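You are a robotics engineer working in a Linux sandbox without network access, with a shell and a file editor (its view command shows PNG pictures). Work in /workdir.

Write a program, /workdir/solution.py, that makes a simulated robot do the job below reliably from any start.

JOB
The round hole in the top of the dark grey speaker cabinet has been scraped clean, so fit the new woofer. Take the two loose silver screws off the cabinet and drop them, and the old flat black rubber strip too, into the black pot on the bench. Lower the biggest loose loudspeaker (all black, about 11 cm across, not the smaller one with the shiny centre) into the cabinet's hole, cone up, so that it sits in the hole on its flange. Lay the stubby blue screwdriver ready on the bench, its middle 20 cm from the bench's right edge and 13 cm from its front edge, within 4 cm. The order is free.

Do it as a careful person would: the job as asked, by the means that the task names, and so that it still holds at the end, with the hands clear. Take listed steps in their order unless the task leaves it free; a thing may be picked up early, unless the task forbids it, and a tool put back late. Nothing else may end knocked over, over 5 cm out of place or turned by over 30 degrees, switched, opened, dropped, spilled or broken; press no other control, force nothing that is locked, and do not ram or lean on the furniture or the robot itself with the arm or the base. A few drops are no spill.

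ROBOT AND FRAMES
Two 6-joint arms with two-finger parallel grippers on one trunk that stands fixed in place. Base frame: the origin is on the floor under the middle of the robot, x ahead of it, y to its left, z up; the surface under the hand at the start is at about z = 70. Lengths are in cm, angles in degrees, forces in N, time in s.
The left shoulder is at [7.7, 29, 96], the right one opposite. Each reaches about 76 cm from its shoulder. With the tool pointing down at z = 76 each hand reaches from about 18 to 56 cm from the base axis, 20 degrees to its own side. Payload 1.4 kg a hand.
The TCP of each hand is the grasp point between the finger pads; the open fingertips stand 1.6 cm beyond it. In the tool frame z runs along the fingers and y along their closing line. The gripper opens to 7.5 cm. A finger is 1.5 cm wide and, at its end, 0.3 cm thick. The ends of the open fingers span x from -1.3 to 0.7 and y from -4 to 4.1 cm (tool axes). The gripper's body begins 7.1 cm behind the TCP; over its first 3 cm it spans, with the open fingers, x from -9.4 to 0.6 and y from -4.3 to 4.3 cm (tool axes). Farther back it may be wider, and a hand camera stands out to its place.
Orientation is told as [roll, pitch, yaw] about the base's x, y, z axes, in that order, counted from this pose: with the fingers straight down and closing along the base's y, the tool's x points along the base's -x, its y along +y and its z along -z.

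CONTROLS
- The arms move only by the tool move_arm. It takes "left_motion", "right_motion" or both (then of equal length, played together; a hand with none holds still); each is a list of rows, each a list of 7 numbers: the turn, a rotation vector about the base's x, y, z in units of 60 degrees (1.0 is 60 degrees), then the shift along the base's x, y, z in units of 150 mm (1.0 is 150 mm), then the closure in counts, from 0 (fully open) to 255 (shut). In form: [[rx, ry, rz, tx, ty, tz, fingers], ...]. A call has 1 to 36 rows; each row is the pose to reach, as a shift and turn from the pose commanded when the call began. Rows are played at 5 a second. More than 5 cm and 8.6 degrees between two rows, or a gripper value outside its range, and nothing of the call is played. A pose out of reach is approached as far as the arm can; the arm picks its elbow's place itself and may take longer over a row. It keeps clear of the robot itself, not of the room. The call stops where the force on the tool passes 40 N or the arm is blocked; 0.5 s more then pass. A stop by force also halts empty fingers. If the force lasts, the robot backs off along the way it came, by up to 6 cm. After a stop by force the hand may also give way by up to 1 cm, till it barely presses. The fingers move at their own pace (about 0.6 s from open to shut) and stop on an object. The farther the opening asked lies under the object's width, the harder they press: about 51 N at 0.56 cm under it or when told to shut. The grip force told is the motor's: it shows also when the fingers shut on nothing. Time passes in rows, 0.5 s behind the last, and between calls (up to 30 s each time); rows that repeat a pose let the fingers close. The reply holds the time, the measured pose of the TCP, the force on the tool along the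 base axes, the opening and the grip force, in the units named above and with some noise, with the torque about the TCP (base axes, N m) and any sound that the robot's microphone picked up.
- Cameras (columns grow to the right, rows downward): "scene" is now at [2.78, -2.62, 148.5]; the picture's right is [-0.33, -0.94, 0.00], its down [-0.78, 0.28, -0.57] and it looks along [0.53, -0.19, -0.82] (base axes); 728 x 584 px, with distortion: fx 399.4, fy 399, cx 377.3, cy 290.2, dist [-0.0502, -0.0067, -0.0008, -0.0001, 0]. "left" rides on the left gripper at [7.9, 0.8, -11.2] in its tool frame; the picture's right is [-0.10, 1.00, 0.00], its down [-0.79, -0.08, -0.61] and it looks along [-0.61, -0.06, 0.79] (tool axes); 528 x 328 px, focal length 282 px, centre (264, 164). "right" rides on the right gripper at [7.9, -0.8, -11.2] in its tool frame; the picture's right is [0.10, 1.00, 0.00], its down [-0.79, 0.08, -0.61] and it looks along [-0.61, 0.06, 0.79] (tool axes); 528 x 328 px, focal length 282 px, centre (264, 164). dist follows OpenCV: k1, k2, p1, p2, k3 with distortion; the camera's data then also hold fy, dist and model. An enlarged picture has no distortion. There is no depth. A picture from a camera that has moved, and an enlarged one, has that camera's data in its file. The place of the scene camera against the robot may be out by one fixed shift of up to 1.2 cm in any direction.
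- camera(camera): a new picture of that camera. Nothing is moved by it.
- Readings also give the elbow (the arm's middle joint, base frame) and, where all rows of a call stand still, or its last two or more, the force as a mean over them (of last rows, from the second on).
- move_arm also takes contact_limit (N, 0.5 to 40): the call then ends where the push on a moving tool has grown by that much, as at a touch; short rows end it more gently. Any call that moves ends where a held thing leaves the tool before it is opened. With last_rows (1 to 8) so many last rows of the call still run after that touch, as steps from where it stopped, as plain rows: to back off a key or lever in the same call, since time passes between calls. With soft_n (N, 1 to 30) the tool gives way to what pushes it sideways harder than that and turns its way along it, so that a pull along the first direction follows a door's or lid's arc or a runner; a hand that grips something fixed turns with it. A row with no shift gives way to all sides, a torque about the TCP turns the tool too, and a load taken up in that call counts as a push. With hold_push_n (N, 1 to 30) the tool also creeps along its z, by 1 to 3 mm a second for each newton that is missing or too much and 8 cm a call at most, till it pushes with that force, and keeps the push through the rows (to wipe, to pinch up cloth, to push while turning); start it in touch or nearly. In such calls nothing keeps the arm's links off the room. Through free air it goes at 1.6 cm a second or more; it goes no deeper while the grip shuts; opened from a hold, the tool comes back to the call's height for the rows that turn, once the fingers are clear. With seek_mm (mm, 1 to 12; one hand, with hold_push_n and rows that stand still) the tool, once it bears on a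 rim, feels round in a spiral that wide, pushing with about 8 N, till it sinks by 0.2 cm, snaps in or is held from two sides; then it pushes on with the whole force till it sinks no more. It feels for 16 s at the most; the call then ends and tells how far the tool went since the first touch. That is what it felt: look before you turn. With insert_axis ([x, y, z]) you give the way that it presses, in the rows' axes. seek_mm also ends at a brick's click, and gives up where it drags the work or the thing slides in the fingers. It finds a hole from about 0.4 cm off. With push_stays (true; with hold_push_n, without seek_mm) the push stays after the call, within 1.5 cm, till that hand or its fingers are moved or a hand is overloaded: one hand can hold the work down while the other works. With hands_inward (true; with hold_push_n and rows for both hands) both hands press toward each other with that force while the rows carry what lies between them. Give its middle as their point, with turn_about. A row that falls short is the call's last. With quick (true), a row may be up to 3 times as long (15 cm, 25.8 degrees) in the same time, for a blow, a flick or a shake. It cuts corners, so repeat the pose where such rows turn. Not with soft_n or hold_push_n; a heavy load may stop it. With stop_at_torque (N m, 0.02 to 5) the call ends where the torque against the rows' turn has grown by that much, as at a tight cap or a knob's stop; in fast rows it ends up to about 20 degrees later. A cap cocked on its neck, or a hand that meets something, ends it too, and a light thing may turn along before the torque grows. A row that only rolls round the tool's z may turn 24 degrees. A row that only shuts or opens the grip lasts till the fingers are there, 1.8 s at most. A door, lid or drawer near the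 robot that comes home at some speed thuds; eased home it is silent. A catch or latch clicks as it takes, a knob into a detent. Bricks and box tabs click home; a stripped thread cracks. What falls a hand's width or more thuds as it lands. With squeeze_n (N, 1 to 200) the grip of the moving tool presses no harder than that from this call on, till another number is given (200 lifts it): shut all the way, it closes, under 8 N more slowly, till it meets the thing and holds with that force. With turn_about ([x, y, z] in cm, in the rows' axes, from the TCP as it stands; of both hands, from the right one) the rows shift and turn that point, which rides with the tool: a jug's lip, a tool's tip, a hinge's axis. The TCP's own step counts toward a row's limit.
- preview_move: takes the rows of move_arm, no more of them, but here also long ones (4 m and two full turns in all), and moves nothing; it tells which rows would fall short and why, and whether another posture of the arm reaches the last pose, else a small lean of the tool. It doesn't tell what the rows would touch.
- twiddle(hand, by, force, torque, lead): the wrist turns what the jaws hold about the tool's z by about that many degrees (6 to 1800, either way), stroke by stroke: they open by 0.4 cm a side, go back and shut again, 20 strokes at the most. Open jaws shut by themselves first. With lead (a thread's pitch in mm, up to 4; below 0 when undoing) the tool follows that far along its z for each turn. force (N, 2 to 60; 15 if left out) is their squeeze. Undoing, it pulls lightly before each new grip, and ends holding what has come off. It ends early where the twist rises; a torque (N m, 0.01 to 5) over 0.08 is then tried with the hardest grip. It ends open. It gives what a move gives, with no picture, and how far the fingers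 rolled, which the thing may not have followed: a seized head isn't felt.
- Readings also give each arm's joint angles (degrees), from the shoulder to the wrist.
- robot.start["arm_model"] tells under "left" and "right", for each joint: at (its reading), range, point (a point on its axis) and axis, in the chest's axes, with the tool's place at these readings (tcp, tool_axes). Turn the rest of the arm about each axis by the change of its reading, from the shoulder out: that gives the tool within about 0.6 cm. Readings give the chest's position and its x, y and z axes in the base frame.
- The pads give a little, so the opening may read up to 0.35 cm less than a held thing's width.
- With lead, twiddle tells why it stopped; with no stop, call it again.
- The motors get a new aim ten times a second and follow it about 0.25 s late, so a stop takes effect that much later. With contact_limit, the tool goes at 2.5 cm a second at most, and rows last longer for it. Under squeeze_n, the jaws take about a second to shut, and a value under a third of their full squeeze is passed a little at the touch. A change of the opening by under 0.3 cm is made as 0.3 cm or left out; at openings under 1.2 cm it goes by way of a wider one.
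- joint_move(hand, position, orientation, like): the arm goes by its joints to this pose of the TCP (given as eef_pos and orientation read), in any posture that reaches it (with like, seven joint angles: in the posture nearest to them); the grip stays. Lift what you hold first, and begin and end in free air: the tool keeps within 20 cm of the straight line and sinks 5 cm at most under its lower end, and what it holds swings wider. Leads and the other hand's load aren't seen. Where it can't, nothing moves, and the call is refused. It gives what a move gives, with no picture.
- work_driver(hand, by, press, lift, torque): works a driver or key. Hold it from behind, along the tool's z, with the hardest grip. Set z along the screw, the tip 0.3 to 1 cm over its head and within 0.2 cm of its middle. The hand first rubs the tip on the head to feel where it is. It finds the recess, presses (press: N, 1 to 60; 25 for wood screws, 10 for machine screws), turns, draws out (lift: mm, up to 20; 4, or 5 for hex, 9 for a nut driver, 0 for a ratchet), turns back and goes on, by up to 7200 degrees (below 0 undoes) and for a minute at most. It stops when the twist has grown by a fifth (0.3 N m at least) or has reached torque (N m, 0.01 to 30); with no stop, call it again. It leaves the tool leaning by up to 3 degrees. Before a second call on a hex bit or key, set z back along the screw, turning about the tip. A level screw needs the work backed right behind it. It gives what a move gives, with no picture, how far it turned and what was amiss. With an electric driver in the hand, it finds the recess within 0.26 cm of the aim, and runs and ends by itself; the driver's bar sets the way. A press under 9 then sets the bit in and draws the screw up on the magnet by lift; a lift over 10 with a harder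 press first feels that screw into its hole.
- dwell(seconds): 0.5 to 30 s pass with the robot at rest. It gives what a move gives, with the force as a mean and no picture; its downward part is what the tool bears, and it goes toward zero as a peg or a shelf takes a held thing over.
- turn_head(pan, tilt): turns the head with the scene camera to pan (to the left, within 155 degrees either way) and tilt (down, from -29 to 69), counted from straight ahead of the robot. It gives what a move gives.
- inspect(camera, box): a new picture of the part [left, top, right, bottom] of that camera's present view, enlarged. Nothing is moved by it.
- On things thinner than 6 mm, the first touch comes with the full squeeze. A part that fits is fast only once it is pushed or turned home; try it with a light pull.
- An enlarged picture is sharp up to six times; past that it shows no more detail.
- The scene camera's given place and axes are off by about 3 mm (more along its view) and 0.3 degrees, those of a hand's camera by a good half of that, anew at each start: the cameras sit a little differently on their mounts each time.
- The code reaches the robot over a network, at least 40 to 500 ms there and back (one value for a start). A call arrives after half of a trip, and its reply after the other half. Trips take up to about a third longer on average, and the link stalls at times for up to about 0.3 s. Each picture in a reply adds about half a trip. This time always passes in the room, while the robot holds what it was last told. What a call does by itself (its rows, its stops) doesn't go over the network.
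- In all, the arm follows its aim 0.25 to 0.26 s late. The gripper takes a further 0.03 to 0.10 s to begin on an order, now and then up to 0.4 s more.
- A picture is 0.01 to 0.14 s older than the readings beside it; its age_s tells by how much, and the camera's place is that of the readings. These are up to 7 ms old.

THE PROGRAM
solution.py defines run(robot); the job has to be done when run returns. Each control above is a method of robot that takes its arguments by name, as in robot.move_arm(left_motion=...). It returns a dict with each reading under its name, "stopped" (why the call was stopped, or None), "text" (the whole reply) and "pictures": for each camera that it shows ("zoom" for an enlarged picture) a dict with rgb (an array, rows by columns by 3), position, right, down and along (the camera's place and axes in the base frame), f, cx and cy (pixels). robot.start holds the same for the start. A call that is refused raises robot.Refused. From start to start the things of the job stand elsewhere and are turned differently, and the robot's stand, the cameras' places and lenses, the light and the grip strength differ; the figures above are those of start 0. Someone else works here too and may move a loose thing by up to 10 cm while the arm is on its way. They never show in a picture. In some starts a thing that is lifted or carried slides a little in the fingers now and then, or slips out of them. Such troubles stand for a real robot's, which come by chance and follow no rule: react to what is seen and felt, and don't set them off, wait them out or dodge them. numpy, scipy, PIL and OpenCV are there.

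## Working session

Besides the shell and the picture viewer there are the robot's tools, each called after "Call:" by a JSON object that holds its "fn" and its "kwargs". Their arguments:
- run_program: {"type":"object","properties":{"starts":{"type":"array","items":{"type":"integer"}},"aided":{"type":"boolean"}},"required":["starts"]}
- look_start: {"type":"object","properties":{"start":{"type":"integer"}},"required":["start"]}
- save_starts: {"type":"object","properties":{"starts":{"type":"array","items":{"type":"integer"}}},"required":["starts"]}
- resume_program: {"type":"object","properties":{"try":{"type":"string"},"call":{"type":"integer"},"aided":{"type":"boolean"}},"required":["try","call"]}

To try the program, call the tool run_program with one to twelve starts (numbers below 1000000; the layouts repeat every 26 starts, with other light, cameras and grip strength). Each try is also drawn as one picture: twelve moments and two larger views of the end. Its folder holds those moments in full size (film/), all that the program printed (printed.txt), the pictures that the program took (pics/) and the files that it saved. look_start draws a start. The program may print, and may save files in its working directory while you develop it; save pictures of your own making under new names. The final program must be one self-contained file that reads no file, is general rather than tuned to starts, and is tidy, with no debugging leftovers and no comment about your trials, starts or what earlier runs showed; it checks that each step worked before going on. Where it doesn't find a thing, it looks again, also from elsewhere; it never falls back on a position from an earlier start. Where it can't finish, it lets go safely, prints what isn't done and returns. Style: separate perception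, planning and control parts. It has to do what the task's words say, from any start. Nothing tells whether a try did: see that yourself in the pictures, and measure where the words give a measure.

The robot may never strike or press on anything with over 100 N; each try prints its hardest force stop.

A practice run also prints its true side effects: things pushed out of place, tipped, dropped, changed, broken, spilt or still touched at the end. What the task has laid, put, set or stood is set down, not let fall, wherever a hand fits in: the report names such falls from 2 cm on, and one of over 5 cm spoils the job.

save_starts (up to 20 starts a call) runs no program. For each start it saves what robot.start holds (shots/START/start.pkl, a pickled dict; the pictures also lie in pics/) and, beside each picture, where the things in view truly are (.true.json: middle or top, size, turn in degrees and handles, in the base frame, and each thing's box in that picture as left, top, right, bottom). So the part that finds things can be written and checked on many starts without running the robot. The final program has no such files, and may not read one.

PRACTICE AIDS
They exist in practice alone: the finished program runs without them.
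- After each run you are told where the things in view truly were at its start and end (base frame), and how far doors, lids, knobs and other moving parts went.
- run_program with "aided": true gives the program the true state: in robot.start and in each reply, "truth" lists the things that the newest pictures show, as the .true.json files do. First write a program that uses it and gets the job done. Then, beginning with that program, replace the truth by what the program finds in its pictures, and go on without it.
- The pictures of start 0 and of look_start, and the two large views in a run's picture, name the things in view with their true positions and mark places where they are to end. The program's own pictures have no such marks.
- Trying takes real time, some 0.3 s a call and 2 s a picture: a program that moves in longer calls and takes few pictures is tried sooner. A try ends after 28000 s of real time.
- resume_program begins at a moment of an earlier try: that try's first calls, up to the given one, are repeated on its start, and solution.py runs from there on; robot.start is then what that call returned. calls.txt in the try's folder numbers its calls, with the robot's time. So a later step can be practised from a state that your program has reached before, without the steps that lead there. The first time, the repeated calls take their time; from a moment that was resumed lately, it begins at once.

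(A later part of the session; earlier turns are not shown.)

```bash
cd /workdir && cat src/3_planning.py
```

```text
# --------------------------------------------------------------------------
# Planning: from poses of things to poses and paths of a hand
# --------------------------------------------------------------------------

SCREW_GAP, PINCH_GAP, WOOFER_GAP, DRIVER_GAP, FULL_GAP = 2.6, 3.8, 2.8, 6.4, 7.5
FINGER_WIDTH = 1.5
FINGER_CORNER = np.array([0.6, 0.0, 1.6])    # the lowest point of leaning fingers
HEAD_DEPTH = 0.85                            # how far that goes below the head of an upright screw
PAST_FINGERS, BETWEEN_FINGERS = 19, 27       # lines of sight of the hand's camera, from the tool's z
CLOSE_VIEW = 23.0                            # from the hand's camera to a small thing on the bench
HOVER = 15.0                                 # so high the woofer clears the cabinet, though the arm sags
SECOND_GRASP = 30.0                          # the cost of setting a thing down and taking it anew
WOOFER_SOLIDS = [(circle(EAR_RADIUS, 12), 0.5), (circle(MAGNET_RADIUS, 8) - WOOFER_HEIGHT * UP, 0.5)]


@dataclass
class Scene:
    """The bench, and the poses of the things as last seen."""
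    bench: Bench = field(default_factory=Bench)
    poses: dict = field(default_factory=dict)

    def in_front(self, points, margin=1.0):
        """Which points are over the uncluttered part of the bench, in front of the cabinet."""
        return (((self.poses["cabinet"].p - points) @ heading(self.bench.yaw) > 8 + 2 * margin)
                & self.bench.holds(points, margin))

    def bare(self, points, margin=1.0):
        """Which points are over that part of the bench, and clear of the larger things on it."""
        things = [block for name, block in self.blocks().items() if name in self.poses]
        return self.in_front(points, margin) & np.all([thing.distance(points) > 1.3 * margin for thing in things], 0)

    def free_spots(self):
        """Points of the bench where there is room to set a thing down."""
        spots = np.array(list(product(range(28, 55, 4), range(-40, 41, 5), [BENCH_Z])))
        return spots[self.bare(spots, 7)]

    def edge_area(self, edge):
        """The middle and the reach of the area in which an edge of the bench is looked for."""
        cabinet = Pose.level(self.poses["cabinet"].p, self.bench.yaw)
        return (cabinet.apply((-45, 15, 0)), 26) if edge == "front edge" else (cabinet.apply((-25, -22, 0)), 20)

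    def blocks(self):
        shapes = {"pot": ((0, 0, 0), (0, 0), POT_RING + 0.2),
                  "woofer": ((0, 0, 0), (0, 0), EAR_RADIUS),
                  "screwdriver": ((0, 0, DRIVER_RADIUS), (3.1, 0), DRIVER_RADIUS),
                  "cabinet": ((np.mean(CABINET_X), 0, 0), (np.ptp(CABINET_X) / 2, CABINET_HALF_WIDTH), 0)}
        blocks = {name: Block(self.poses[name] @ Pose.level(top), half_size, radius)
                  for name, (top, half_size, radius) in shapes.items() if name in self.poses}
        blocks["plate"] = replace(PLATE, radius=0.5)
        blocks["trunk"] = Block(Pose.level((-2, 0, 170)), (7, 7))
        blocks["bench"] = Block(Pose.level((0, 0, BENCH_Z)), radius=200)
        if "cabinet" in self.poses:
            cabinet = self.poses["cabinet"]
            for x, y in CABINET_FEET:
                blocks["foot", x, y] = Block(cabinet @ Pose.level((x, y, FOOT_HEIGHT)), radius=FOOT_RADIUS)
            back = at_height(cabinet.p + 42 * heading(self.bench.yaw), BENCH_Z + 10)
            blocks["back of the bench"] = Block(Pose.level(back, self.bench.yaw), (50, 100))
        return blocks


@dataclass
class Space:
    """The room that an arm has. Its fingers and load may come near the blocks named in touching."""
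    hand: str
    blocks: dict
    gap: float
    touching: tuple = ()
    load: tuple = ()

    def clearances(self, angles):
        """How far the arm, and the fingers with their load, are from the nearest block."""
        joints, tool = skeleton(self.hand, angles)
        fingers = finger_solids(tool, self.gap) + [(tool.apply(points), radius) for points, radius in self.load]
        least = []
        for solids, ignored in ((arm_solids(joints, tool), ()), (fingers, self.touching)):
            points = np.vstack([points for points, _ in solids])
            radii = np.concatenate([np.full(len(points), radius) for points, radius in solids])
            least.append(min((block.distance(points) - radii).min()
                             for name, block in self.blocks.items() if name not in ignored))
        return np.array(least)

    def strain(self, *poses):
        """A cost that grows as the poses come near joint limits and obstacles; infinite beyond them."""
        postures = list(takewhile(lambda angles: joint_margin(angles) > 2, (posture(self.hand, pose) for pose in poses)))
        if len(postures) < len(poses):
            return np.inf
        margin = min(map(joint_margin, postures))
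        arm, fingers = np.min([self.clearances(angles) for angles in postures], axis=0)
        if min(arm, fingers) < 0.1:
            return np.inf
        stretch = max(0, STEADY_ELBOW - min(angles[2] for angles in postures))
        return 10 / min(margin, 20) + (stretch / 10) ** 2 + 4 / min(arm, 4) + 0.7 / min(fingers, 2)

    def taking(self, view, *poses):
        """The strain of a look with the fingers wide open, or of the poses that follow, whichever is more."""
        strain = self.strain(*poses)
        return max(strain, replace(self, gap=FULL_GAP).strain(view)) if np.isfinite(strain) else strain

    def burden(self, angles):
        """A cost that grows once the load is so far out that it bends the wrist's soft joint too much."""
        joints, tool = skeleton(self.hand, angles)
        lever = (tool.apply(self.load[0][0].mean(0)) - joints[2]) @ heading(angles[0])
        return max(0, lever - 19) ** 2 / 8

    def route(self, start, goal):
        """Tool poses from start to goal, straight in the joints or by way of one other posture.

        A load is kept as level as can be.
        """
        ends = np.array([posture(self.hand, start), posture(self.hand, goal)])
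        first, last = map(self.clearances, ends)
        detours = np.random.default_rng(0).normal(0, 1, (150, 6)) * np.linspace(0, 45, 150)[:, None] * (1, 1, 1, 1, 1, 0)
        best, least = None, np.inf
        for via in (ends.mean(0) + detours).clip(*(JOINT_LIMITS + (6, -6)).T):
            cost = length(ends - via).sum() / 100
            if cost < least:
                postures = np.vstack([np.linspace(ends[0], via, 10)[:-1], np.linspace(via, ends[1], 10)])
                path = [skeleton(self.hand, angles)[1] for angles in postures]
                if self.load:
                    path = [unrolled(pose) for pose in path]
                    postures = [posture(self.hand, pose) for pose in path]
                    cost += (3 * max(abs(pose.R[2, 2]) for pose in path) + max(0, -min(map(joint_margin, postures)))
                             + max(map(self.burden, postures)) / 40 + max(pose.p[2] for pose in path) / 25)
                for angles, pose in zip(postures, path):
                    wanted = np.minimum(first + 0.3 * length(pose.p - start.p), last + 0.3 * length(pose.p - goal.p))
                    if cost < least:
                        cost += np.sum((wanted.clip(max=4.5) - self.clearances(angles)).clip(0) ** 2)
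                if cost < least:
                    best, least = path, cost
        return best[1:-1] + [goal]

    def low_route(self, start, goal):
        """A route at the goal's height if that is free, so that a load that slips does not fall far."""
        path = replace(self, load=()).route(start, goal)
        low = [Pose(at_height(pose.p, goal.p[2]), pose.R) for pose in path]
        return low if np.isfinite(self.strain(*low)) else path


def ranked(options):
    """The feasible ones among (cost, plan) pairs, the cheapest first."""
    return sorted((option for option in options if np.isfinite(option[0])), key=lambda option: option[0])


def cheapest(options, what):
    for _, plan in ranked(options):
        return plan
    raise Failed(f"no way to {what}")


def tool_at(point, axes, tool_point=FINGERTIP):
    """The tool pose that brings one of its points to point."""
    return Pose(point - axes @ tool_point, axes)


def viewing(point, axes, distance, sight=BETWEEN_FINGERS):
    return tool_at(point, axes, CAMERA + distance * turn("y", -sight) @ UP)


def unrolled(pose):
    """The pose rolled about the fingers till its x is level."""
    return pose @ Pose.level((0, 0, 0), wrap(bearing((pose.R[2, 1], -pose.R[2, 0])), 180))


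def backed_off(pose, distance):
    return pose.shifted(-distance * pose.R[:, 2])


def parking(hand):
    return Pose(np.array([15.0, 52.0 * SIDE[hand], 104.0]), tool_axes(68 * SIDE[hand], 22))


def facing(hand, point):
    return bearing(point - shoulder(hand))


def plan_showing(scene, hand, pose, load):
    """The pose with the whole arm swung just so far that it does not hide its load from the head."""
    def options():
        for swing in range(-20, 81, 10):
            swung = Pose.level(shoulder(hand), -SIDE[hand] * swing) @ pose.shifted(-shoulder(hand))
            joints, _ = skeleton(hand, posture(hand, swung))
            forearm = np.vstack([np.linspace(joints[1], joints[2], 8), joints[3]]) - EYE
            sights = unit(swung.apply(load[0][0]) - EYE)
            hidden = np.mean(length(np.cross(forearm[:, None], sights)).min(0) < 6)
            yield Space(hand, scene.blocks(), 0.0, load=load).strain(swung) + abs(swing) / 10 + 50 * hidden, swung

    return cheapest(options(), "show it to the camera")


def plan_overlook(scene, hand, point, azimuth, distance):
    """A pose from which the hand's camera looks at point as steeply as the arm allows."""
    space = Space(hand, scene.blocks(), SCREW_GAP)
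    poses = {lean: viewing(point, tool_axes(azimuth, lean), distance, PAST_FINGERS) for lean in range(20, 65, 5)}
    return cheapest(((space.strain(pose) + lean / 20, pose) for lean, pose in poses.items()), "look closely")


def plan_look_down(scene, point):
    """A hand, and a pose from which its camera looks down at point, the picture's long side along x."""
    def options():
        for hand, azimuth, lean, distance in product(SIDE, range(0, 360, 15), (-15, 0), (26, 32)):
            pose = viewing(point, tool_axes(azimuth, lean), distance)
            cost = Space(hand, scene.blocks(), FULL_GAP).strain(pose) + lean / 15 - distance / 6 - 2 * abs(pose.R[0, 1])
            yield cost, (hand, pose)

    return cheapest(options(), "look at the bench")


def screw_grasp(point, axes, depth):
    """Fingers on both sides of a point, their corner so deep below it and their edges equally far from it."""
    slope = length(axes[:2, 2]) / -axes[2, 2]
    beyond = (depth * slope - min(depth / slope, FINGER_WIDTH)) / 2
    return tool_at(point + beyond * heading(bearing(axes[:, 2])) - depth * UP, axes, FINGER_CORNER)


def screw_view(head, axes):
    """A pose close to the grasp from which the hand's camera sees the screw against what it stands on."""
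    lean = np.degrees(np.arccos(-axes[2, 2]))
    return viewing(head, tool_axes(bearing(axes[:, 2]), min(lean, 54)), 18, PAST_FINGERS)


def lip_blocks(cabinet):
    middle = cabinet @ Pose.level((np.mean(CABINET_X), 0, 0))
    half_size = np.array([np.ptp(CABINET_X) / 2, CABINET_HALF_WIDTH]) - LIP_WIDTH / 2
    return {("lip", side): Block(middle @ Pose.level((*half_size * side, 0)), half_size * np.equal(side, 0), LIP_WIDTH / 2)
            for side in ((1, 0), (-1, 0), (0, 1), (0, -1))}


def screw_options(scene, cabinet, screws, hands):
    """Costs of the hands and their axes for taking the first screw; one that lies is best taken across its shank."""
    screw, *others = screws
    blocks = replace(scene, poses=scene.poses | {"cabinet": cabinet}).blocks() | lip_blocks(cabinet)
    blocks |= {other: Block(Pose.level(cabinet.apply(other.head)), radius=0.4) for other in others}
    point = cabinet.apply(screw.head if screw.upright else screw.lying.p + (SCREW_HEAD - HEAD_DEPTH) * UP)
    for hand in hands:
        dropping, space = drop_cost(scene, hand), Space(hand, blocks, SCREW_GAP, ("cabinet",))
        for skew, lean in product(range(-40, 41, 8), range(2, 75, 3)):
            azimuth = facing(hand, point) + skew
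            grasp = screw_grasp(point, tool_axes(azimuth, lean), HEAD_DEPTH if screw.upright else SCREW_RADIUS)
            strain = space.strain(grasp, grasp.shifted(2 * UP), screw_view(point, grasp.R))
            askew = 0 if screw.upright else abs(wrap(azimuth - cabinet.yaw - screw.lying.yaw, 180))
            yield dropping + strain + lean / 25 + abs(skew) / 50 + askew / 20, (hand, grasp.R)


def pinching_options(scene, thing, places):
    """Costs of the hands and their poses in the frame of a thin thing on the bench, at one of the places along it.

    Shutting fingers turn a skew thing straight.
    """
    for hand in SIDE:
        dropping, space = drop_cost(scene, hand), Space(hand, scene.blocks(), PINCH_GAP, ("bench",))
        for end, skew, lean, along in product((0, 180), (-30, 0, 30), range(-30, 31, 10), places):
            grip = tool_at(np.array([along, 0, 0]), tool_axes(end + skew, lean))
            grasp = thing @ grip
            strain = space.taking(viewing(thing.p, grasp.R, CLOSE_VIEW), grasp)
            yield dropping + strain + abs(lean + 10) / 20 + abs(along) + abs(skew) / 12, (hand, grip)


def over_pot(pot, axes):
    return tool_at(pot.p + 7 * UP - 6 * at_height(axes[:, 2], 0), axes)


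def drop_options(scene, hand, best_lean=30):
    """Costs and tool axes for letting something go in the pot's mouth."""
    pot, space = scene.poses["pot"], Space(hand, scene.blocks(), 2.0, ("pot",))
    for skew, lean in product(range(-45, 46, 15), range(20, 51, 5)):
        axes = tool_axes(facing(hand, pot.p) + skew, lean)
        strain = space.strain(over_pot(pot, axes), tool_at(pot.p - 2 * UP, axes))
        yield strain + abs(lean - best_lean) / 20 + abs(skew) / 100, axes


def drop_cost(scene, hand):
    return min(cost for cost, _ in drop_options(scene, hand)) + length(scene.poses["pot"].p - shoulder(hand)) / 20


def ear_grip(ear, skew, lean, roll):
    """The tool in the woofer's frame, one finger above an ear and one below."""
    return tool_at(WOOFER_RADIUS * heading(ear) - 0.12 * UP, tool_axes(ear + 180 + skew, lean, roll), (-0.3, 0, 0.7))


def woofer_in_hand(skew, roll, droop=4):
    """The woofer in the tool's frame, once the fingers have drawn its flange flat between them."""
    return ear_grip(0, skew, 90 + droop, roll).inverse().shifted(0.35 * UP)


def woofer_load(skew, roll):
    return tuple((woofer_in_hand(skew, roll).apply(points), radius) for points, radius in WOOFER_SOLIDS)


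def woofer_view(woofer, grasp):
    """A pose behind and above the grasp from which the hand's camera sees the whole flange."""
    dip = Rotation.from_rotvec(30 * unit(np.cross(UP, grasp.R[:, 2])), degrees=True).as_matrix()
    return viewing(woofer.p, dip @ grasp.R, 30, 25)


def seating_options(scene, hand, skew, roll):
    """Costs and tool poses that hold the woofer in the hole, its far side on the panel."""
    cabinet = scene.poses["cabinet"]
    space = Space(hand, scene.blocks(), 1.0, ("cabinet", "woofer"))
    loaded = replace(space, load=woofer_load(skew, roll))
    for azimuth, lean in product(range(-120, 121, 5), (80, 84, 88)):
        seat = tool_at(cabinet.p + 0.9 * UP, tool_axes(azimuth, lean, roll), woofer_in_hand(skew, roll).p)
        strain = space.strain(seat, seat.shifted(HOVER * UP), backed_off(seat, 3))
        if np.isfinite(strain):
            yield strain + loaded.burden(posture(hand, seat)) + (88 - lean) / 10, seat


def coming_from(start, hand, options):
    """The options, each dearer by how far the joints have to turn from start."""
    return [(cost + length(posture(hand, pose) - posture(hand, start)) / 100, pose) for cost, pose in options]


def woofer_options(scene, woofer):
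    """Costs of the ways to pinch the woofer; very dear where the hand can't go on to seat it."""
    for hand, skew, roll in product(SIDE, range(-30, 31, 10), (-90, 90)):
        space, seats = Space(hand, scene.blocks(), WOOFER_GAP, ("woofer",)), None
        for ear, lean, slant in product(range(0, 360, 90), range(50, 81, 5), (0, 0.4)):
            grip, lift = ear_grip(ear, skew, lean, roll), UP + slant * heading(0)
            grasp = woofer @ grip
            strain = space.taking(woofer_view(woofer, grasp), grasp, backed_off(grasp, 3),
                                  grasp.shifted(5 * lift), grasp.shifted(10 * lift))
            if np.isfinite(strain):
                seats = list(seating_options(scene, hand, skew, roll)) if seats is None else seats
                seating = min((cost for cost, _ in coming_from(grasp, hand, seats)), default=SECOND_GRASP)
                yield (seating + strain + ((80 - lean) / 15) ** 2 + (skew / 20) ** 2 + 5 * slant,
                       (hand, grip, skew, roll, lift))


def nudging_options(scene, best_azimuth):
    """Costs of the hands and their paths for pushing in over the rim of the hole."""
    hole = scene.poses["cabinet"].p
    for hand, azimuth, lean, roll in product(SIDE, range(-120, 121, 10), (70, 80), (-90, 0, 90)):
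        path = [tool_at(hole + height * UP - out * heading(azimuth), tool_axes(azimuth, lean, roll))
                for out, height in ((10, 6), (8, 1.8), (2, 1.8))]
        strain = Space(hand, scene.blocks(), 0.0, ("woofer",)).strain(*path)
        yield strain + abs(wrap(azimuth - best_azimuth)) / 10, (hand, path)


def laying_options(space, thing, grip, spot):
    """Costs and poses at spot for a thing that was taken, with grip, from the pose thing."""
    for spin in range(-180, 180, 15):
        pose = Pose.level(at_height(spot, thing.p[2]), thing.yaw + spin)
        yield space.strain(pose @ grip, (pose @ grip).shifted(6 * UP), backed_off(pose @ grip, 3)) + abs(spin) / 400, pose


def handle_options(space, screwdriver):
    """Costs and tool poses, in the screwdriver's frame, for gripping its handle."""
    for end, skew, lean, cant in product((0, 180), (-20, 0, 20), range(-30, 31, 15), range(-40, 41, 10)):
        grip = tool_at(np.array([DRIVER_HANDLE, 0, 0]), turn("x", cant) @ tool_axes(end + skew, lean), (-0.3, 0, 0.7))
        grasp = screwdriver @ grip
        strain = space.taking(viewing(screwdriver.p, grasp.R, CLOSE_VIEW), grasp, backed_off(grasp, 4))
        yield strain + abs(lean + 5) / 50 + (cant / 20) ** 2 + abs(skew) / 15, grip


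def screwdriver_options(scene, screwdriver, goal):
    """Costs of the hands and their grips for taking the screwdriver and laying it at goal."""
    for hand in SIDE:
        space = Space(hand, scene.blocks(), DRIVER_GAP, ("bench", "screwdriver"))
        for cost, grip in ranked(handle_options(space, screwdriver))[:40]:
            yield cost + min(cost for cost, _ in laying_options(space, screwdriver, grip, goal)), (hand, grip)
```

```bash
cd /workdir && cat src/4_control.py src/5_skills.py
```

```text
# --------------------------------------------------------------------------
# Control: moving the arms and taking pictures
# --------------------------------------------------------------------------

ROW_SHIFT, ROW_TURN, MOST_ROWS = 3.6, 7.0, 36
EMPTY_GAP, FULL_SQUEEZE, GENTLE_SQUEEZE = 0.06, 200, 30
FRICTION_LAG = np.array([0.21, 0.62, 0.25, 0.23, 0.25, 0.27])    # by how much each joint trails its aim


class Arm:
    """One arm. Steps are reckoned from where it is, so what its soft joints sag stays made up for."""

    def __init__(self, rig, hand):
        self.rig, self.hand = rig, hand
        self.asked_gap = FULL_GAP
        self.holding = False
        self.lag = np.zeros(6)
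        self.misreading = np.eye(3)     # the turn from the hand's axes as read to its true ones, where known

    @property
    def pose(self):
        readings = self.rig.readings
        return Pose(np.array(readings[self.hand + "_eef_pos"], float),
                    self.misreading @ turn("xyz", readings[self.hand + "_orientation"]) @ tool_axes(0, 0))

    @property
    def gap(self):
        return self.rig.readings[self.hand + "_finger_gap"]

    def solids(self):
        joints, _ = skeleton(self.hand, posture(self.hand, self.pose))
        return (finger_solids(self.pose, self.gap) + arm_solids(joints, self.pose)
                + [(np.array([joints[0] - 5 * UP, joints[1]]), 6.0)])

    def level(self, seen, yaw):
        """The true pose of a level thing that the hand's camera has seen; any tilt in it is the hand's own."""
        pose = tool_at(self.pose.p, turn("z", yaw), seen.local(self.pose.p))
        self.misreading = pose.R @ seen.R.T @ self.misreading
        return pose

    def play(self, steps, **options):
        closure = 255 * (1 - self.asked_gap / FULL_GAP)
        rows = [[*map(float, step / (60, 60, 60, 15, 15, 15)), closure] for step in steps]
        stopped = self.rig.call("move_arm", **{self.hand + "_motion": rows}, **options)["stopped"]
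        if self.holding and self.gap < EMPTY_GAP:
            self.holding = False
            raise Failed("it slipped out of the fingers")
        if stopped:
            raise Failed(f"the {self.hand} arm was stopped: {stopped}")

    def follow(self, path, pace=1.0):
        """Pass through the poses, easing in and out of each call."""
        path = [self.pose, *path]
        steps = np.array([here.step_to(there) for here, there in zip(path, path[1:])])
        rows = np.cumsum(np.r_[0, np.maximum(length(steps[:, :3]) / ROW_TURN, length(steps[:, 3:]) / ROW_SHIFT)])

        def pose_at(row):
            share, index = np.modf(np.interp(row, rows, np.linspace(0, len(steps) - 1e-9, len(rows))))
            return path[int(index)].moved(share * steps[int(index)])

        stops = np.linspace(0, rows[-1], int(rows[-1] / 24) + 2)
        for first, last in zip(stops, stops[1:]):
            count = min(int(np.pi / 2 * (last - first) / pace) + 3, MOST_ROWS)
            eased = (1 - np.cos(np.linspace(0, np.pi, count + 1))) / 2
            self.lead([pose_at(row) for row in first + (last - first) * eased])

    def lead(self, poses):
        """One call from the first pose through the others, each joint aimed ahead by its friction."""
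        postures = [posture(self.hand, pose) for pose in poses]
        lags = [self.lag]
        for change in np.diff(postures, axis=0):
            lags.append((lags[-1] + (2 * change).clip(-0.6, 0.6)).clip(-FRICTION_LAG, FRICTION_LAG))
        start, *aims = (skeleton(self.hand, angles + lag - self.lag)[1] for angles, lag in zip(postures, lags))
        expected = posture(self.hand, self.pose) + postures[-1] - postures[0]
        self.play([start.step_to(aim) for aim in aims])
        self.lag = (lags[-1] + expected - posture(self.hand, self.pose)).clip(-FRICTION_LAG, FRICTION_LAG)

    def shift(self, vector, pace=0.4):
        self.follow([self.pose.shifted(vector)], pace)

    def settle(self, goal, tolerance, tries=4):
        """Work off what friction has left between the tool and goal."""
        for _ in range(tries):
            error = self.pose.step_to(goal)
            if length(error[3:]) < tolerance and length(error[:3]) < 3:
                break
            self.follow([self.pose.moved(0.7 * error)], 0.4)

    def move(self, goal, tolerance, pace=0.4, tries=4):
        self.follow([goal], pace)
        self.settle(goal, tolerance, tries)

    def lift(self, height):
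        """Rise by height, also where the aim lay far below what the hand rested on."""
        self.move(self.pose.shifted(height * UP), 0.25 * height, tries=2)

    def touch(self):
        """Creep down till the fingers, or what they hold, rest on something."""
        self.play(np.zeros((14, 6)), hold_push_n=5, insert_axis=[0, 0, -1])

    def open(self, gap):
        self.asked_gap, self.holding = gap, False
        self.play(np.zeros((2, 6)))

    def loosen(self):
        self.open(max(self.asked_gap, min(self.gap + 1, FULL_GAP)))

    def grip(self, thickest, squeeze=FULL_SQUEEZE, shift=(0, 0, 0)):
        """Shut the fingers on a thing, moving by shift meanwhile."""
        self.asked_gap = 0.0
        self.play(np.outer((0.3, 0.65, 1, 1, 1), (0, 0, 0, *shift)), squeeze_n=squeeze)
        self.holding = EMPTY_GAP <= self.gap <= thickest
        if not self.holding:
            raise Failed(f"the fingers shut to {self.gap} cm")

    def grip_on_ground(self, width, squeeze=FULL_SQUEEZE):
        """Grip a thing narrower than width as low as the ground lets both fingertips come."""
        self.touch()
        self.open(width)
        self.touch()
        self.grip(width - 0.1, squeeze)


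class Rig:
    """The robot with its arms, cameras and latest readings."""

    def __init__(self, robot):
        self.robot, self.readings = robot, dict(robot.start)
        self.arms = {hand: Arm(self, hand) for hand in SIDE}
        self.wide_views = {}

    def call(self, control, **arguments):
        try:
            reply = getattr(self.robot, control)(**arguments)
        except self.robot.Refused as refusal:
            raise Failed(f"{control} was refused: {refusal}") from refusal
        self.readings.update(reply)
        return reply

    def turn_head(self, pan, tilt):
        if length(np.subtract(self.readings["head pan, tilt"], (pan, tilt))) > 1:
            self.call("turn_head", pan=pan, tilt=tilt)
            self.wide_views.pop("scene", None)

    def mount(self, camera):
        return self.arms[camera].pose if camera in self.arms else Pose.level((0, 0, 0))

    def view(self, camera, picture, enlarged):
        if camera in self.arms:
            arm = self.arms[camera]
            picture = picture | {axis: arm.misreading @ picture[axis] for axis in ("right", "down", "along")}
            picture["position"] = arm.pose.p + arm.misreading @ (picture["position"] - arm.pose.p)
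            return View(camera, picture, arm.solids()[:3] + [(PLATE_POINTS, 0.5)], (3.0, 1.5))
        solids = [solid for arm in self.arms.values() for solid in arm.solids()]
        return View(camera, picture, solids + [(PLATE_POINTS, 1.0)], (0.3, 0.7 if enlarged else 0.01))

    def look(self, camera):
        view = self.view(camera, self.call("camera", camera=camera)["pictures"][camera], enlarged=False)
        self.wide_views[camera] = view, self.mount(camera)
        return view

    def look_closely(self, camera, point, reach):
        """An enlarged view of what lies within reach of point."""
        if camera not in self.wide_views:
            self.look(camera)
        wide, mount = self.wide_views[camera]
        point = mount.apply(self.mount(camera).local(point))
        half = wide.size * np.clip(reach * wide.scale(point) / wide.size[1], 1 / 12, 1 / 2)
        middle = np.nan_to_num(wide.project(point)).clip(half, wide.size - half)
        box = [int(edge) for edge in (*(middle - half), *(middle + half))]
        return self.view(camera, self.call("inspect", camera=camera, box=box)["pictures"]["zoom"], enlarged=True)
# --------------------------------------------------------------------------
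# Skills: getting about and looking round
# --------------------------------------------------------------------------

AHEAD = Pose.level((45, 0, BENCH_Z))
HEAD_TURNS = ((0, 54), (-35, 60), (35, 60))                     # counted from straight across the bench
BLIND_SPOTS = np.array([(x, y + aside, BENCH_Z) for x, aside in ((26, 0), (22, 10))
                        for y in (-3, -45, -24, 18)])           # where the plate is in the head's way
ON_BENCH = {"woofer": WOOFER, "screwdriver": DRIVER, "strip": STRIP, "screw": SCREW_ON_WOOD}


class Worker:
    """The robot, together with what it knows of the scene."""

    def __init__(self, robot):
        self.rig, self.scene = Rig(robot), Scene()

    def travel(self, arm, goal, pace=1.0, load=()):
        """Bring an arm to goal round whatever is in the way."""
        arm.misreading = np.eye(3)
        arm.follow(Space(arm.hand, self.scene.blocks(), arm.gap, load=load).route(arm.pose, goal), pace)

    def park(self, but=None):
        for arm in self.rig.arms.values():
            if arm is not but and length(arm.pose.p - parking(arm.hand).p) > 5:
                self.travel(arm, parking(arm.hand))

    def ready(self, hand, gap=FULL_GAP):
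        """An arm with its fingers set, the other one out of its way."""
        arm = self.rig.arms[hand]
        self.park(but=arm)
        arm.open(gap)
        return arm

    def inspect(self, point, reach):
        """An enlarged view from the head, which turns toward point unless it has that well in view."""
        sight, (pan, tilt) = unit(point - EYE), self.rig.readings["head pan, tilt"]
        if sight @ tool_axes(pan, 90 - tilt)[:, 2] < np.cos(np.radians(27)):
            self.rig.turn_head(bearing(sight), 50)
        return self.rig.look_closely("scene", point, reach)

    def views(self):
        """Views of the bench: from the head with the arms parked, then from the hands."""
        self.park()
        for pan, tilt in HEAD_TURNS:
            self.rig.turn_head(self.scene.bench.yaw + pan, tilt)
            yield self.rig.look("scene")
        if "cabinet" in self.scene.poses:
            for spot in BLIND_SPOTS:
                hand, pose = plan_look_down(self.scene, spot)
                if not self.rig.arms[hand].holding:
                    self.travel(self.ready(hand), pose)
                    yield self.rig.look(hand)

    def survey(self, *wanted):
        """Note where things are, from as many views as it takes to see the wanted ones. Returns the names seen."""
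        seen = set(self.scene.bench.edges) - set(wanted)
        things = [name for name in ON_BENCH if name != "screw" or name in wanted]
        for view in self.views():
            seen |= {name for name in ("pot", "cabinet") if name not in seen and self.note(name, view)}
            if "cabinet" in self.scene.poses:
                seen |= {name for name in things if name not in seen and self.note(name, view)}
                seen |= {name for name in EDGES if name not in seen and self.note_edge(name, view, seen)}
            if seen.issuperset(wanted):
                return seen
        raise Failed("can't find the " + " and the ".join(set(wanted) - seen))

    def note(self, name, view):
        if name == "pot":
            pose = find_ring(view, POT, POT_RING, AHEAD, 60)
        elif name == "cabinet":
            pose = self.find_cabinet(view)
        else:
            pose = self.find_thing(ON_BENCH[name], view)
        if pose:
            if not self.scene.poses:
                self.scene.bench.yaw = bench_yaw(view, pose.p)
            self.scene.poses[name] = Pose.level(pose.p, pose.yaw)
        return bool(pose)

    def note_edge(self, name, view, seen):
        """Where the screwdriver shows too, the edge is reckoned from it, so that the camera's error drops out."""
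        bench, (middle, reach) = self.scene.bench, self.scene.edge_area(name)
        edge = find_edge(view, middle, bench.inward(name), reach)
        if edge:
            if view.camera == "scene":
                bench.yaw = wrap(edge.yaw - EDGES[name])
            driver = "screwdriver" in seen and confirm(view, DRIVER, self.scene.poses["screwdriver"].p)
            bench.edges[name] = edge.p + (self.scene.poses["screwdriver"].p - driver.p if driver else 0)
        return bool(edge)

    def find_cabinet(self, view):
        hole = find_ring(view, HOLE, HOLE_RING, AHEAD, 60)
        close = hole and self.rig.look_closely(view.camera, hole.p, 13)
        hole = hole and fit_ring(close, hole, HOLE_RING)
        return hole and Pose.level(hole.p, cabinet_yaw(close, hole.p))

    def find_thing(self, pattern, view):
        """The pose of a thing on the bench that also stands up to a closer look, or None."""
        area = self.scene.bare if pattern is SCREW_ON_WOOD else self.scene.in_front
        for rough in islice(find_on_bench(view, pattern, AHEAD.p, 50, area), 4):
            pose = confirm(self.rig.look_closely(view.camera, rough.p, 10), pattern, rough.p)
            if pose:
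                return Pose(at_height(pose.p, pattern.z), pose.R)
        return None
```

```bash
cd /workdir && cat src/6_job.py; cat dev/build.sh dev/hook.py dev/x6.py dev/t_sc.py dev/sub.py
```

```text
# --------------------------------------------------------------------------
# The job
# --------------------------------------------------------------------------

SCREW_COUNT = 2
DRIVER_PLACE, DRIVER_TOLERANCE = {"front edge": 13.0, "right edge": 20.0}, 2.0


class Step:
    """A step of the job: a thing is taken and put in its place until a look shows that it is done."""
    name = aim = ""
    attempts = 4
    outline = np.linspace((-4, 0, 0), (4, 0, 0), 5)     # holds whatever is laid on the bench, in its frame

    def __init__(self, worker):
        self.worker, self.rig, self.scene = worker, worker.rig, worker.scene
        self.arm, self.failures = None, 0
        self.origin, self.grip = None, None     # where the thing was taken from, and the tool's pose in its frame

    def finish(self):
        """Tells whether the step is done in the end."""
        try:
            for _ in range(self.attempts):
                if self.done():
                    return True
                self.attempt()
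            return self.done()
        except Failed as trouble:
            print(f"{self.name}: {trouble}")
            return False

    def attempt(self):
        self.arm = None
        try:
            self.act()
        except Failed as trouble:
            print(f"{self.name}: {trouble}")
            self.failures += 1
            self.let_go()

    def act(self):
        self.take()
        for _ in range(2):
            try:
                return self.put()
            except Failed as trouble:
                if not self.arm.holding:
                    raise
                print(f"{self.name}: {trouble}")
                self.arm.lift(7)
        return self.put()

    def let_go(self):
        """Leave the hand empty and clear, whatever it was doing."""
        for _ in range(3):
            with suppress(Failed):
                if self.arm and self.arm.holding:
                    self.set_down()
                elif self.arm:
                    self.withdraw()
                return

    def choose(self, options):
        """The best way to take the thing; after repeated failures, one of the next best."""
        chance, spread = np.random.default_rng(self.failures), 2.0 * (self.failures > 1)
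        return cheapest(((cost + spread * chance.random(), way) for cost, way in options), "reach it")

    def close_in(self, gap):
        """Look at the thing with the hand's camera, and return the grasp as that camera sees it."""
        known, pattern = self.scene.poses[self.name], ON_BENCH[self.name]
        self.worker.travel(self.arm, viewing(known.p, (known @ self.grip).R, CLOSE_VIEW))
        for seen in find_on_bench(self.rig.look(self.arm.hand), pattern, known.p, 4.5):
            spin = wrap(seen.yaw - known.yaw, pattern.period)
            if abs(spin) < 25:
                self.origin = Pose.level(seen.p, known.yaw + spin)
                self.arm.open(gap)
                return self.origin @ self.grip
        raise Failed("it is not where it was")

    def withdraw(self):
        self.arm.loosen()
        self.arm.lift(5)

    def space(self):
        return Space(self.arm.hand, self.scene.blocks(), self.arm.gap + 2, ("bench", self.name))

    def resting_options(self):
        return [(cost + length(spot - self.origin.p) / 20, pose) for spot in self.scene.free_spots()
                for cost, pose in laying_options(self.space(), self.origin, self.grip, spot)]

    def set_down(self):
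        self.lay(cheapest(self.resting_options(), "set it down"))

    def lay(self, pose):
        arm = self.arm
        space = replace(self.space(), load=((self.grip.inverse().apply(self.outline), 2.0),))
        arm.follow(space.low_route(arm.pose, (pose @ self.grip).shifted(3.5 * UP)), 0.6)
        arm.move((pose @ self.grip).shifted(2 * UP), 0.3)
        arm.touch()
        arm.open(arm.gap + 2)
        self.scene.poses[self.name] = pose
        arm.shift(7 * UP, 0.3)


class IntoPot(Step):
    """Something is dropped into the pot. It counts once the fingers have let it go inside the rim."""
    dropped = 0
    drop_lean, drop_point = 30, FINGERTIP
    pot_lost = False

    def pinch_up(self, places):
        """Take a thin thing off the bench, at one of the places along it, with the fingertips on the wood."""
        hand, self.grip = self.choose(pinching_options(self.scene, self.scene.poses[self.name], places))
        arm = self.arm = self.worker.ready(hand)
        arm.move(self.close_in(PINCH_GAP).shifted(2 * UP), 0.3)
        arm.grip_on_ground(1.8, GENTLE_SQUEEZE)
        arm.lift(6)

    def put(self):
        arm = self.arm
        if self.pot_lost:
            self.worker.survey("pot")
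        pot = self.scene.poses["pot"]
        axes = cheapest(drop_options(self.scene, arm.hand, self.drop_lean), "reach the pot")
        self.worker.travel(arm, over_pot(pot, axes))
        for height in (3, -2):
            pot = fit_ring(self.rig.look(arm.hand), pot, POT_RING, reach=4.5)
            self.pot_lost = not pot
            if self.pot_lost:
                raise Failed("the pot is not where it was")
            pot = arm.level(pot, pot.yaw)
            arm.move(tool_at(pot.p + height * UP, axes, self.drop_point), 0.6, tries=1)
        arm.open(arm.gap + 1.5)
        self.dropped += 1
        arm.shift(9 * UP)


class Screws(IntoPot):
    name, aim, attempts = "screw", "both screws in the pot", 7
    loose = ()

    def done(self):
        self.worker.survey("pot", *{"cabinet"} - set(self.scene.poses))
        cabinet = self.scene.poses["cabinet"]
        view = self.worker.inspect(cabinet.p, 13)
        self.loose = [screw for screw in screws_on_cabinet(view, cabinet, SHINING_SCREW) if screw.upright]
        if self.dropped >= SCREW_COUNT:
            return not self.loose
        self.loose = self.loose or screws_on_cabinet(view, cabinet, SCREW_ON_PANEL)
        if not self.loose:
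            self.worker.survey(self.name)
        return False

    def take(self):
        if self.loose:
            self.take_from_cabinet()
        else:
            self.pinch_up((0,))

    def take_from_cabinet(self):
        cabinet, screw = self.scene.poses["cabinet"], self.loose[0]
        hand, axes = self.choose(screw_options(self.scene, cabinet, self.loose, SIDE))
        arm = self.arm = self.worker.ready(hand, SCREW_GAP)
        self.worker.travel(arm, plan_overlook(self.scene, hand, cabinet.apply(screw.head / 2), bearing(axes[:, 2]), 28))
        seen = fit_ring(self.rig.look_closely(hand, cabinet.p, 9), cabinet, HOLE_RING, reach=4.5)
        if not seen:
            raise Failed("the cabinet is not where it was")
        cabinet = arm.level(seen, seen.yaw)
        _, axes = self.choose(screw_options(self.scene, cabinet, self.loose, [hand]))
        head = self.sight(cabinet, screw.head, axes) if screw.upright else None
        if head is None:
            slide = 0.8 * at_height(axes[:, 2], 0)      # leaning fingers slide on by this much as they touch
            arm.move(screw_grasp(cabinet.apply(screw.lying.p), axes, SCREW_RADIUS).shifted(1.3 * UP - slide), 0.2)
            arm.touch()
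        else:
            arm.move(screw_grasp(head, axes, HEAD_DEPTH).shifted(2 * UP), 0.2)
            arm.move(screw_grasp(head, axes, HEAD_DEPTH), 0.25, pace=0.15, tries=2)
        arm.grip(1.6)
        self.origin, self.grip = Pose.level(at_height(arm.pose.p, BENCH_Z)), tool_at(UP, axes, FINGER_CORNER)
        arm.lift(5)
        arm.shift(-10 * heading(self.scene.bench.yaw), 0.6)     # away from the hole

    def sight(self, cabinet, place, axes):
        """Where the head of a screw is that should stand at a place in the cabinet's frame, or None."""
        self.arm.move(screw_view(cabinet.apply(place), axes), 0.6)
        view = self.rig.look_closely(self.arm.hand, cabinet.apply(place), 3)
        head = sight_screw(view, cabinet.apply(place), 1.5)
        if head is None:
            return None
        cabinet = cabinet @ Pose.level((0, 0, 0), bearing(cabinet.local(head)) - bearing(place))
        return view.origin + unit(head - view.origin) * length(cabinet.apply(place) - view.origin)


class Strip(IntoPot):
    name, aim = "strip", "the rubber strip in the pot"

    def done(self):
        return self.name not in self.worker.survey("pot", *([] if self.dropped else [self.name]))

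    def take(self):
        self.pinch_up((-2, 0, 2))
        self.drop_lean = np.clip(40 - np.degrees(np.arcsin(self.grip.R[2, 0])), 30, 50)    # so that it goes in end first
        self.drop_point = (FINGERTIP + self.grip.inverse().p) / 2


class Woofer(Step):
    name, aim, attempts = "woofer", "the woofer in the cabinet's hole", 5
    skew = roll = azimuth = 0       # of the hand that holds it
    lifted = askew = False

    def done(self):
        if self.lifted:
            self.worker.park()
            cabinet = self.scene.poses["cabinet"]
            view = self.worker.inspect(cabinet.p, 11)
            seen = fit_woofer(view, spun(cabinet.shifted(0.3 * UP), 45), 4)
            if seen and length(seen.p - cabinet.p) < 1.5 and seen.tilt < 5:
                return True
            self.askew = hole_filling(view, cabinet) > 0.3 and not self.askew
        if not self.askew:
            self.worker.survey("cabinet", self.name)
        return False

    def act(self):
        if self.askew:
            self.nudge()
        else:
            super().act()

    def take(self):
        woofer = self.origin = self.scene.poses[self.name]
        hand, self.grip, self.skew, self.roll, lift = self.choose(woofer_options(self.scene, woofer))
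        arm = self.arm = self.worker.ready(hand)
        self.worker.travel(arm, woofer_view(woofer, woofer @ self.grip))
        seen = seek_woofer(self.rig.look_closely(hand, woofer.p, 11), woofer)
        if not seen:
            raise Failed("it is not where it was")
        grasp = arm.level(seen, woofer.yaw) @ self.grip
        arm.open(WOOFER_GAP)
        self.worker.travel(arm, backed_off(grasp, 3), 0.6)
        arm.settle(backed_off(grasp, 3), 0.3)
        arm.move(grasp, 0.3, pace=0.2, tries=2)
        self.pinch()
        del self.scene.poses[self.name]
        self.lifted = True
        arm.shift(13 * lift, 0.3)

    def pinch(self):
        """Shut the fingers on the flat ear, going along as that tips the woofer.

        While they stay wide they are on the basket, and back off.
        """
        arm = self.arm
        ahead, slope = unit(at_height(arm.pose.R[:, 2], 0)), -arm.pose.R[2, 2]
        arm.open(1.4)
        arm.grip(WOOFER_GAP, shift=slope * (5 * UP + 4 * ahead))
        for _ in range(5):
            if arm.gap < 0.45:
                return
            arm.open(arm.gap + 0.6)
            arm.move(arm.pose.shifted(-0.5 * ahead), 0.2, tries=2)
            arm.grip(WOOFER_GAP)
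        arm.loosen()
        raise Failed("the fingers don't find its ear")

    def sight(self):
        """The woofer's pose in the tool's frame, as the head camera sees it: it may have slid in the fingers."""
        tool, expected = self.arm.pose, woofer_in_hand(self.skew, self.roll)
        view = self.worker.inspect(tool.apply(expected.p), 11)
        for droop, swivel in product((4, 16), (0, -35, 35, -70, 70)):
            priors = [tool @ woofer_in_hand(self.skew + swivel + spin, self.roll, droop + nod)
                      for spin, nod in product(range(-18, 19, 3), (-4, 0, 4))]
            seen = fit_woofer(view, priors, tilt_doubt=2, place_doubt=0.7)
            if seen:
                self.skew += swivel - wrap(seen.yaw - priors[len(priors) // 2].yaw)
                return tool.inverse() @ seen
        return expected

    def hover(self):
        """Bring the woofer over the hole. Returns the tool's axes for seating it, and its pose in the tool's frame."""
        arm, load = self.arm, woofer_load(self.skew, self.roll)
        seats = seating_options(self.scene, arm.hand, self.skew, self.roll)
        above = cheapest(coming_from(arm.pose, arm.hand, seats), "seat it from this grasp").shifted(HOVER * UP)
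        self.azimuth = bearing(above.apply(woofer_in_hand(self.skew, self.roll).p) - above.p)
        self.worker.travel(arm, plan_showing(self.scene, arm.hand, above, load), 0.5, load)
        held = self.sight()
        if length((arm.pose.p - above.p)[:2]) > 6:
            self.worker.travel(arm, above, 0.5, load)
        return above.R, held

    def put(self):
        arm, skew = self.arm, self.skew
        if not any(seating_options(self.scene, arm.hand, skew, self.roll)):
            self.set_down()
            return
        axes, held = self.hover()
        if abs(self.skew - skew) > 15:
            axes, held = self.hover()
        for height, depth in ((10, 4), (6.5, 4), (3.5, 2), (1.2, 0)):   # centre the part that is to pass the rim
            goal = tool_at(self.scene.poses["cabinet"].p + (height - depth) * UP, axes, held.apply(-depth * UP))
            arm.move(goal, 0.4, pace=0.2, tries=1)
            if length(arm.pose.p - goal.p) > 2:
                raise Failed("it does not go down into the hole")
        self.release()

    def nudge(self):
        """Push the magnet off the rim on the hand's side, where it lands if the woofer tips out of the fingers."""
        hand, (above, outside, inside) = self.choose(nudging_options(self.scene, self.azimuth))
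        arm = self.arm = self.worker.ready(hand, 0.0)
        self.worker.travel(arm, above)
        arm.move(outside, 0.4)
        arm.follow([inside], 0.1)
        arm.follow([outside, above], 0.15)

    def release(self):
        """Lower the hand till it bears no weight, and slide the fingers off the ear."""
        arm = self.arm
        arm.shift(-3.2 * UP, 0.15)
        arm.open(1.3)
        back = -unit(at_height(arm.pose.R[:, 2], 0))
        arm.shift(4 * back, 0.08)
        arm.shift(6 * UP + back)

    def withdraw(self):
        self.arm.loosen()
        self.arm.follow([backed_off(self.arm.pose, 3), backed_off(self.arm.pose, 4).shifted(3 * UP)], 0.4)

    def set_down(self):
        """Stand the woofer where it is easy to take to the cabinet."""
        def options():
            for cost, pose in ranked(self.resting_options())[:60:3]:
                yield cost + min((cost for cost, _ in woofer_options(self.scene, pose)), default=2 * SECOND_GRASP), pose

        arm, pose = self.arm, cheapest(options(), "set it down")
        self.worker.travel(arm, (pose @ self.grip).shifted(10 * UP), 0.5, woofer_load(self.skew, self.roll))
        arm.move((pose @ self.grip).shifted(3.5 * UP), 1.0, pace=0.2, tries=1)
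        self.scene.poses[self.name] = pose
        self.release()


class Screwdriver(Step):
    name, aim = "screwdriver", "the screwdriver in its place on the bench"
    offset = None       # from where the survey saw the screwdriver to where the hand found it

    def done(self):
        self.worker.survey(*EDGES, self.name)
        return length((self.scene.poses[self.name].p - self.scene.bench.point(DRIVER_PLACE))[:2]) < DRIVER_TOLERANCE

    def take(self):
        driver = self.scene.poses[self.name]
        hand, self.grip = self.choose(screwdriver_options(self.scene, driver, self.scene.bench.point(DRIVER_PLACE)))
        arm = self.arm = self.worker.ready(hand)
        grasp = self.close_in(DRIVER_GAP)
        self.offset = self.origin.p - driver.p
        arm.move(backed_off(grasp, 4), 0.3)
        arm.move(backed_off(grasp, 1), 0.5, pace=0.2, tries=1)
        arm.grip_on_ground(4.4)
        del self.scene.poses[self.name]
        arm.move(backed_off(grasp, 4), 1.0, tries=2)

    def put(self):
        goal = self.scene.bench.point(DRIVER_PLACE) + self.offset
        self.lay(cheapest(laying_options(self.space(), self.origin, self.grip, goal), "lay it in its place"))


def run(robot):
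    worker = Worker(robot)
    steps = [step(worker) for step in (Screws, Strip, Woofer, Screwdriver)]
    for _ in range(3):
        steps = [step for step in steps if not step.finish()]
    with suppress(Failed):
        worker.park()
    for step in steps:
        print("Not done:", step.aim)
#!/bin/bash
# build.sh [hook.py] : joins the parts; with a hook, appends it for development; ONLY="Strip," picks steps
cd /workdir; python3 - "$@" <<'Q'
import glob,sys,os
s='\n\n'.join(open(f).read() for f in sorted(glob.glob('src/[0-9]*.py')))
open('dev/main.py','w').write(s)
if sys.argv[1:]: s=s.replace('        yield Pose(weight.sum(0)','        _S.append(scores[k, i, j]); yield Pose(weight.sum(0)')
if os.environ.get('ONLY'): s=s.replace('(Screws, Strip, Woofer, Screwdriver)','('+os.environ['ONLY']+')')
open('solution.py','w').write(s+''.join('\n\n'+open(f).read() for f in sys.argv[1:]))
Q
# ---- development hook
import sys as _sys, functools as _ft, time as _time
_sys.path.insert(0,'/workdir/dev')
np.set_printoptions(precision=2,suppress=True,linewidth=200)
_log=open('log.txt','w'); _n=[0]; _T={}; _rig=[None]
def _p(*a): print(*a,file=_log,flush=True)
def _f(x):
    if isinstance(x,Pose): return f'<{x.p} y{x.yaw:.0f} t{x.tilt:.1f}>'
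    if isinstance(x,Pattern): return [k for k,v in globals().items() if isinstance(v,Pattern) and v.probes is x.probes][0]
    if isinstance(x,View): return x.camera
    if isinstance(x,Screw): return f'S{x.head if x.upright else _f(x.lying)}'
    if isinstance(x,list) and len(x)>6: return _f(x[len(x)//2])
    if isinstance(x,(list,tuple)): return '('+' '.join(map(_f,x))+')'
    if isinstance(x,np.ndarray) and x.shape==(3,3): return f'az{bearing(x[:,2]):.0f}/{np.degrees(np.arccos(np.clip(-x[2,2],-1,1))):.0f}'
    if isinstance(x,float): return f'{x:.2f}'
    return str(x) if x is None or isinstance(x,(str,int,np.ndarray,np.bool_)) else '.'
def _wrap(f,name):
    @_ft.wraps(f)
    def g(*a,**k):
        if name.startswith('Worker'): _p('##',name)
        try: r=f(*a,**k)
        except Failed as e: _p('  !!',name,e); raise
        if hasattr(r,'__next__') and not name.startswith('Worker'): _S.clear(); r=list(r); _p('  ',name,_f(a[1]),'->',len(r),_f(r[:3]),np.array(_S[:3])); return iter(r)
        if not name.startswith('Worker'): _p('  ',name,_f(a),'->',_f(r))
        return r
    return g
for _k in list(globals()):
    if _k.startswith(('find_','sight_','screws_on')) or _k in('fit_ring','fit_woofer','bench_yaw','confirm','hole_filling'): globals()[_k]=_wrap(globals()[_k],_k)
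for _C in (Step,IntoPot,Screws,Strip,Woofer,Screwdriver):
  for _k,_v in list(vars(_C).items()):
    if _k in('done','take','put','let_go','set_down','release','nudge'): setattr(_C,_k,_wrap(_v,'Worker.'+_C.__name__+'.'+_k))
_fin=Step.finish
def _finish(self):
    r=_fin(self); b=self.scene.bench
    _p('#### FINISHED',self.name,r,self.rig.readings['time_s'],'goal',b.point(DRIVER_PLACE) if len(b.edges)==2 else None,'yaw',b.yaw); return r
Step.finish=_finish
_S=[]
_ch=cheapest
def cheapest(o,what):
    o=list(o); _p('   plan',what,_f(min(o,key=lambda x:x[0],default=None))); return _ch(o,what)
_run=run
def run(robot):
    try: _run(robot)
    except SystemExit: print('CUT')
_call=Rig.call
def _c(self,control,**a):
    if _n[0]>420: raise SystemExit
    _rig[0]=self; _n[0]+=1; r=_call(self,control,**a)
    if control=='move_arm':
        h='left' if 'left_motion' in a else 'right'; P=self.arms[h].pose; m=a[h+'_motion']
        _p(f'   [{_n[0]}] {h[0]} {len(m)}r',np.array(m[-1][3:6])*15,'->',P.p,_f(P.R),'F',r[h+'_ft_force'],'gap',r[h+'_finger_gap'],r['stopped'] or '',*(['q',r[h+'_joint angles']] if r['stopped'] else []),*[k for k in a if 'motion' not in k],*[l for l in r['text'].split('\n') if 'sound' in l.lower() or 'leant' in l or 'out of reach' in l])
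    else:
        _p(f'   [{_n[0]}]',control,a.get('camera',''))
        for t in r.get('truth') or []:
            if any(w in t['name'] for w in('screw','strip','four-inch','pot','subwoofer')) and 'centre' in t:
                v=(t['centre'],t.get('yaw'),t.get('tilt'))
                if v not in _T.setdefault(t['name'],[v]): _p('       TRUE',t['name'],*v)
                _T[t['name']].append(v)
    return r
Rig.call=_c
_g=Arm.grip
def _grip(self,*a,**k):
    self.rig.call('inspect',camera=self.hand,box=[190,85,340,178]); _g(self,*a,**k)
Arm.grip=_grip
import sys; sys.path.insert(0,'/workdir/dev')
from t_s import *
done=set()
for s in range(22):
    F,S=scene_of(s); C=S.poses['cabinet']
    if tuple(F['hole'].round()) in done: continue
    done.add(tuple(F['hole'].round()))
    sc=[Screw(None,C.local(at_height(p,88.2)),True) for p in F['screws']]; out=[]
    for L in ([sc[1],sc[0]],[sc[0]],sc,[sc[1]]):
        c,(h,a)=ranked(screw_options(S,C,L,SIDE))[0]; g=screw_grasp(C.apply(L[0].head),a,HEAD_DEPTH); q=posture(h,g)
        out.append(f'{c:.1f} {h[0]} az{bearing(a[:,2]):.0f}/{np.degrees(np.arccos(-a[2,2])):.0f} el{q[2]:.0f} {Space(h,S.blocks()|lip_blocks(C),2.6,("cabinet",)).clearances(q)}')
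    print(s,F['hole'][:2],*out,sep=' | ')
import glob
def sub(f,*pairs):
    f=glob.glob(f'/workdir/src/{f}*.py')[0] if len(str(f))<3 else f
    s=open(f).read()
    for a,b in pairs:
        assert s.count(a)==1,(f,a[:60],s.count(a)); s=s.replace(a,b)
    open(f,'w').write(s)
def put(f,start,new):
    "replace the top-level (or same-indent) definition beginning with start"
    import re
    f=glob.glob(f'/workdir/src/{f}*.py')[0]; s=open(f).read(); assert s.count('\n'+start)==1,(f,start,s.count('\n'+start))
    i=s.index('\n'+start)+1; ind=len(start)-len(start.lstrip())
    m=re.compile(r'\n\n+(?= {0,%d}\S)'%ind).search(s,i); j=m.start() if m else len(s.rstrip())
    open(f,'w').write(s[:i]+new.strip('\n')+s[j:])
```

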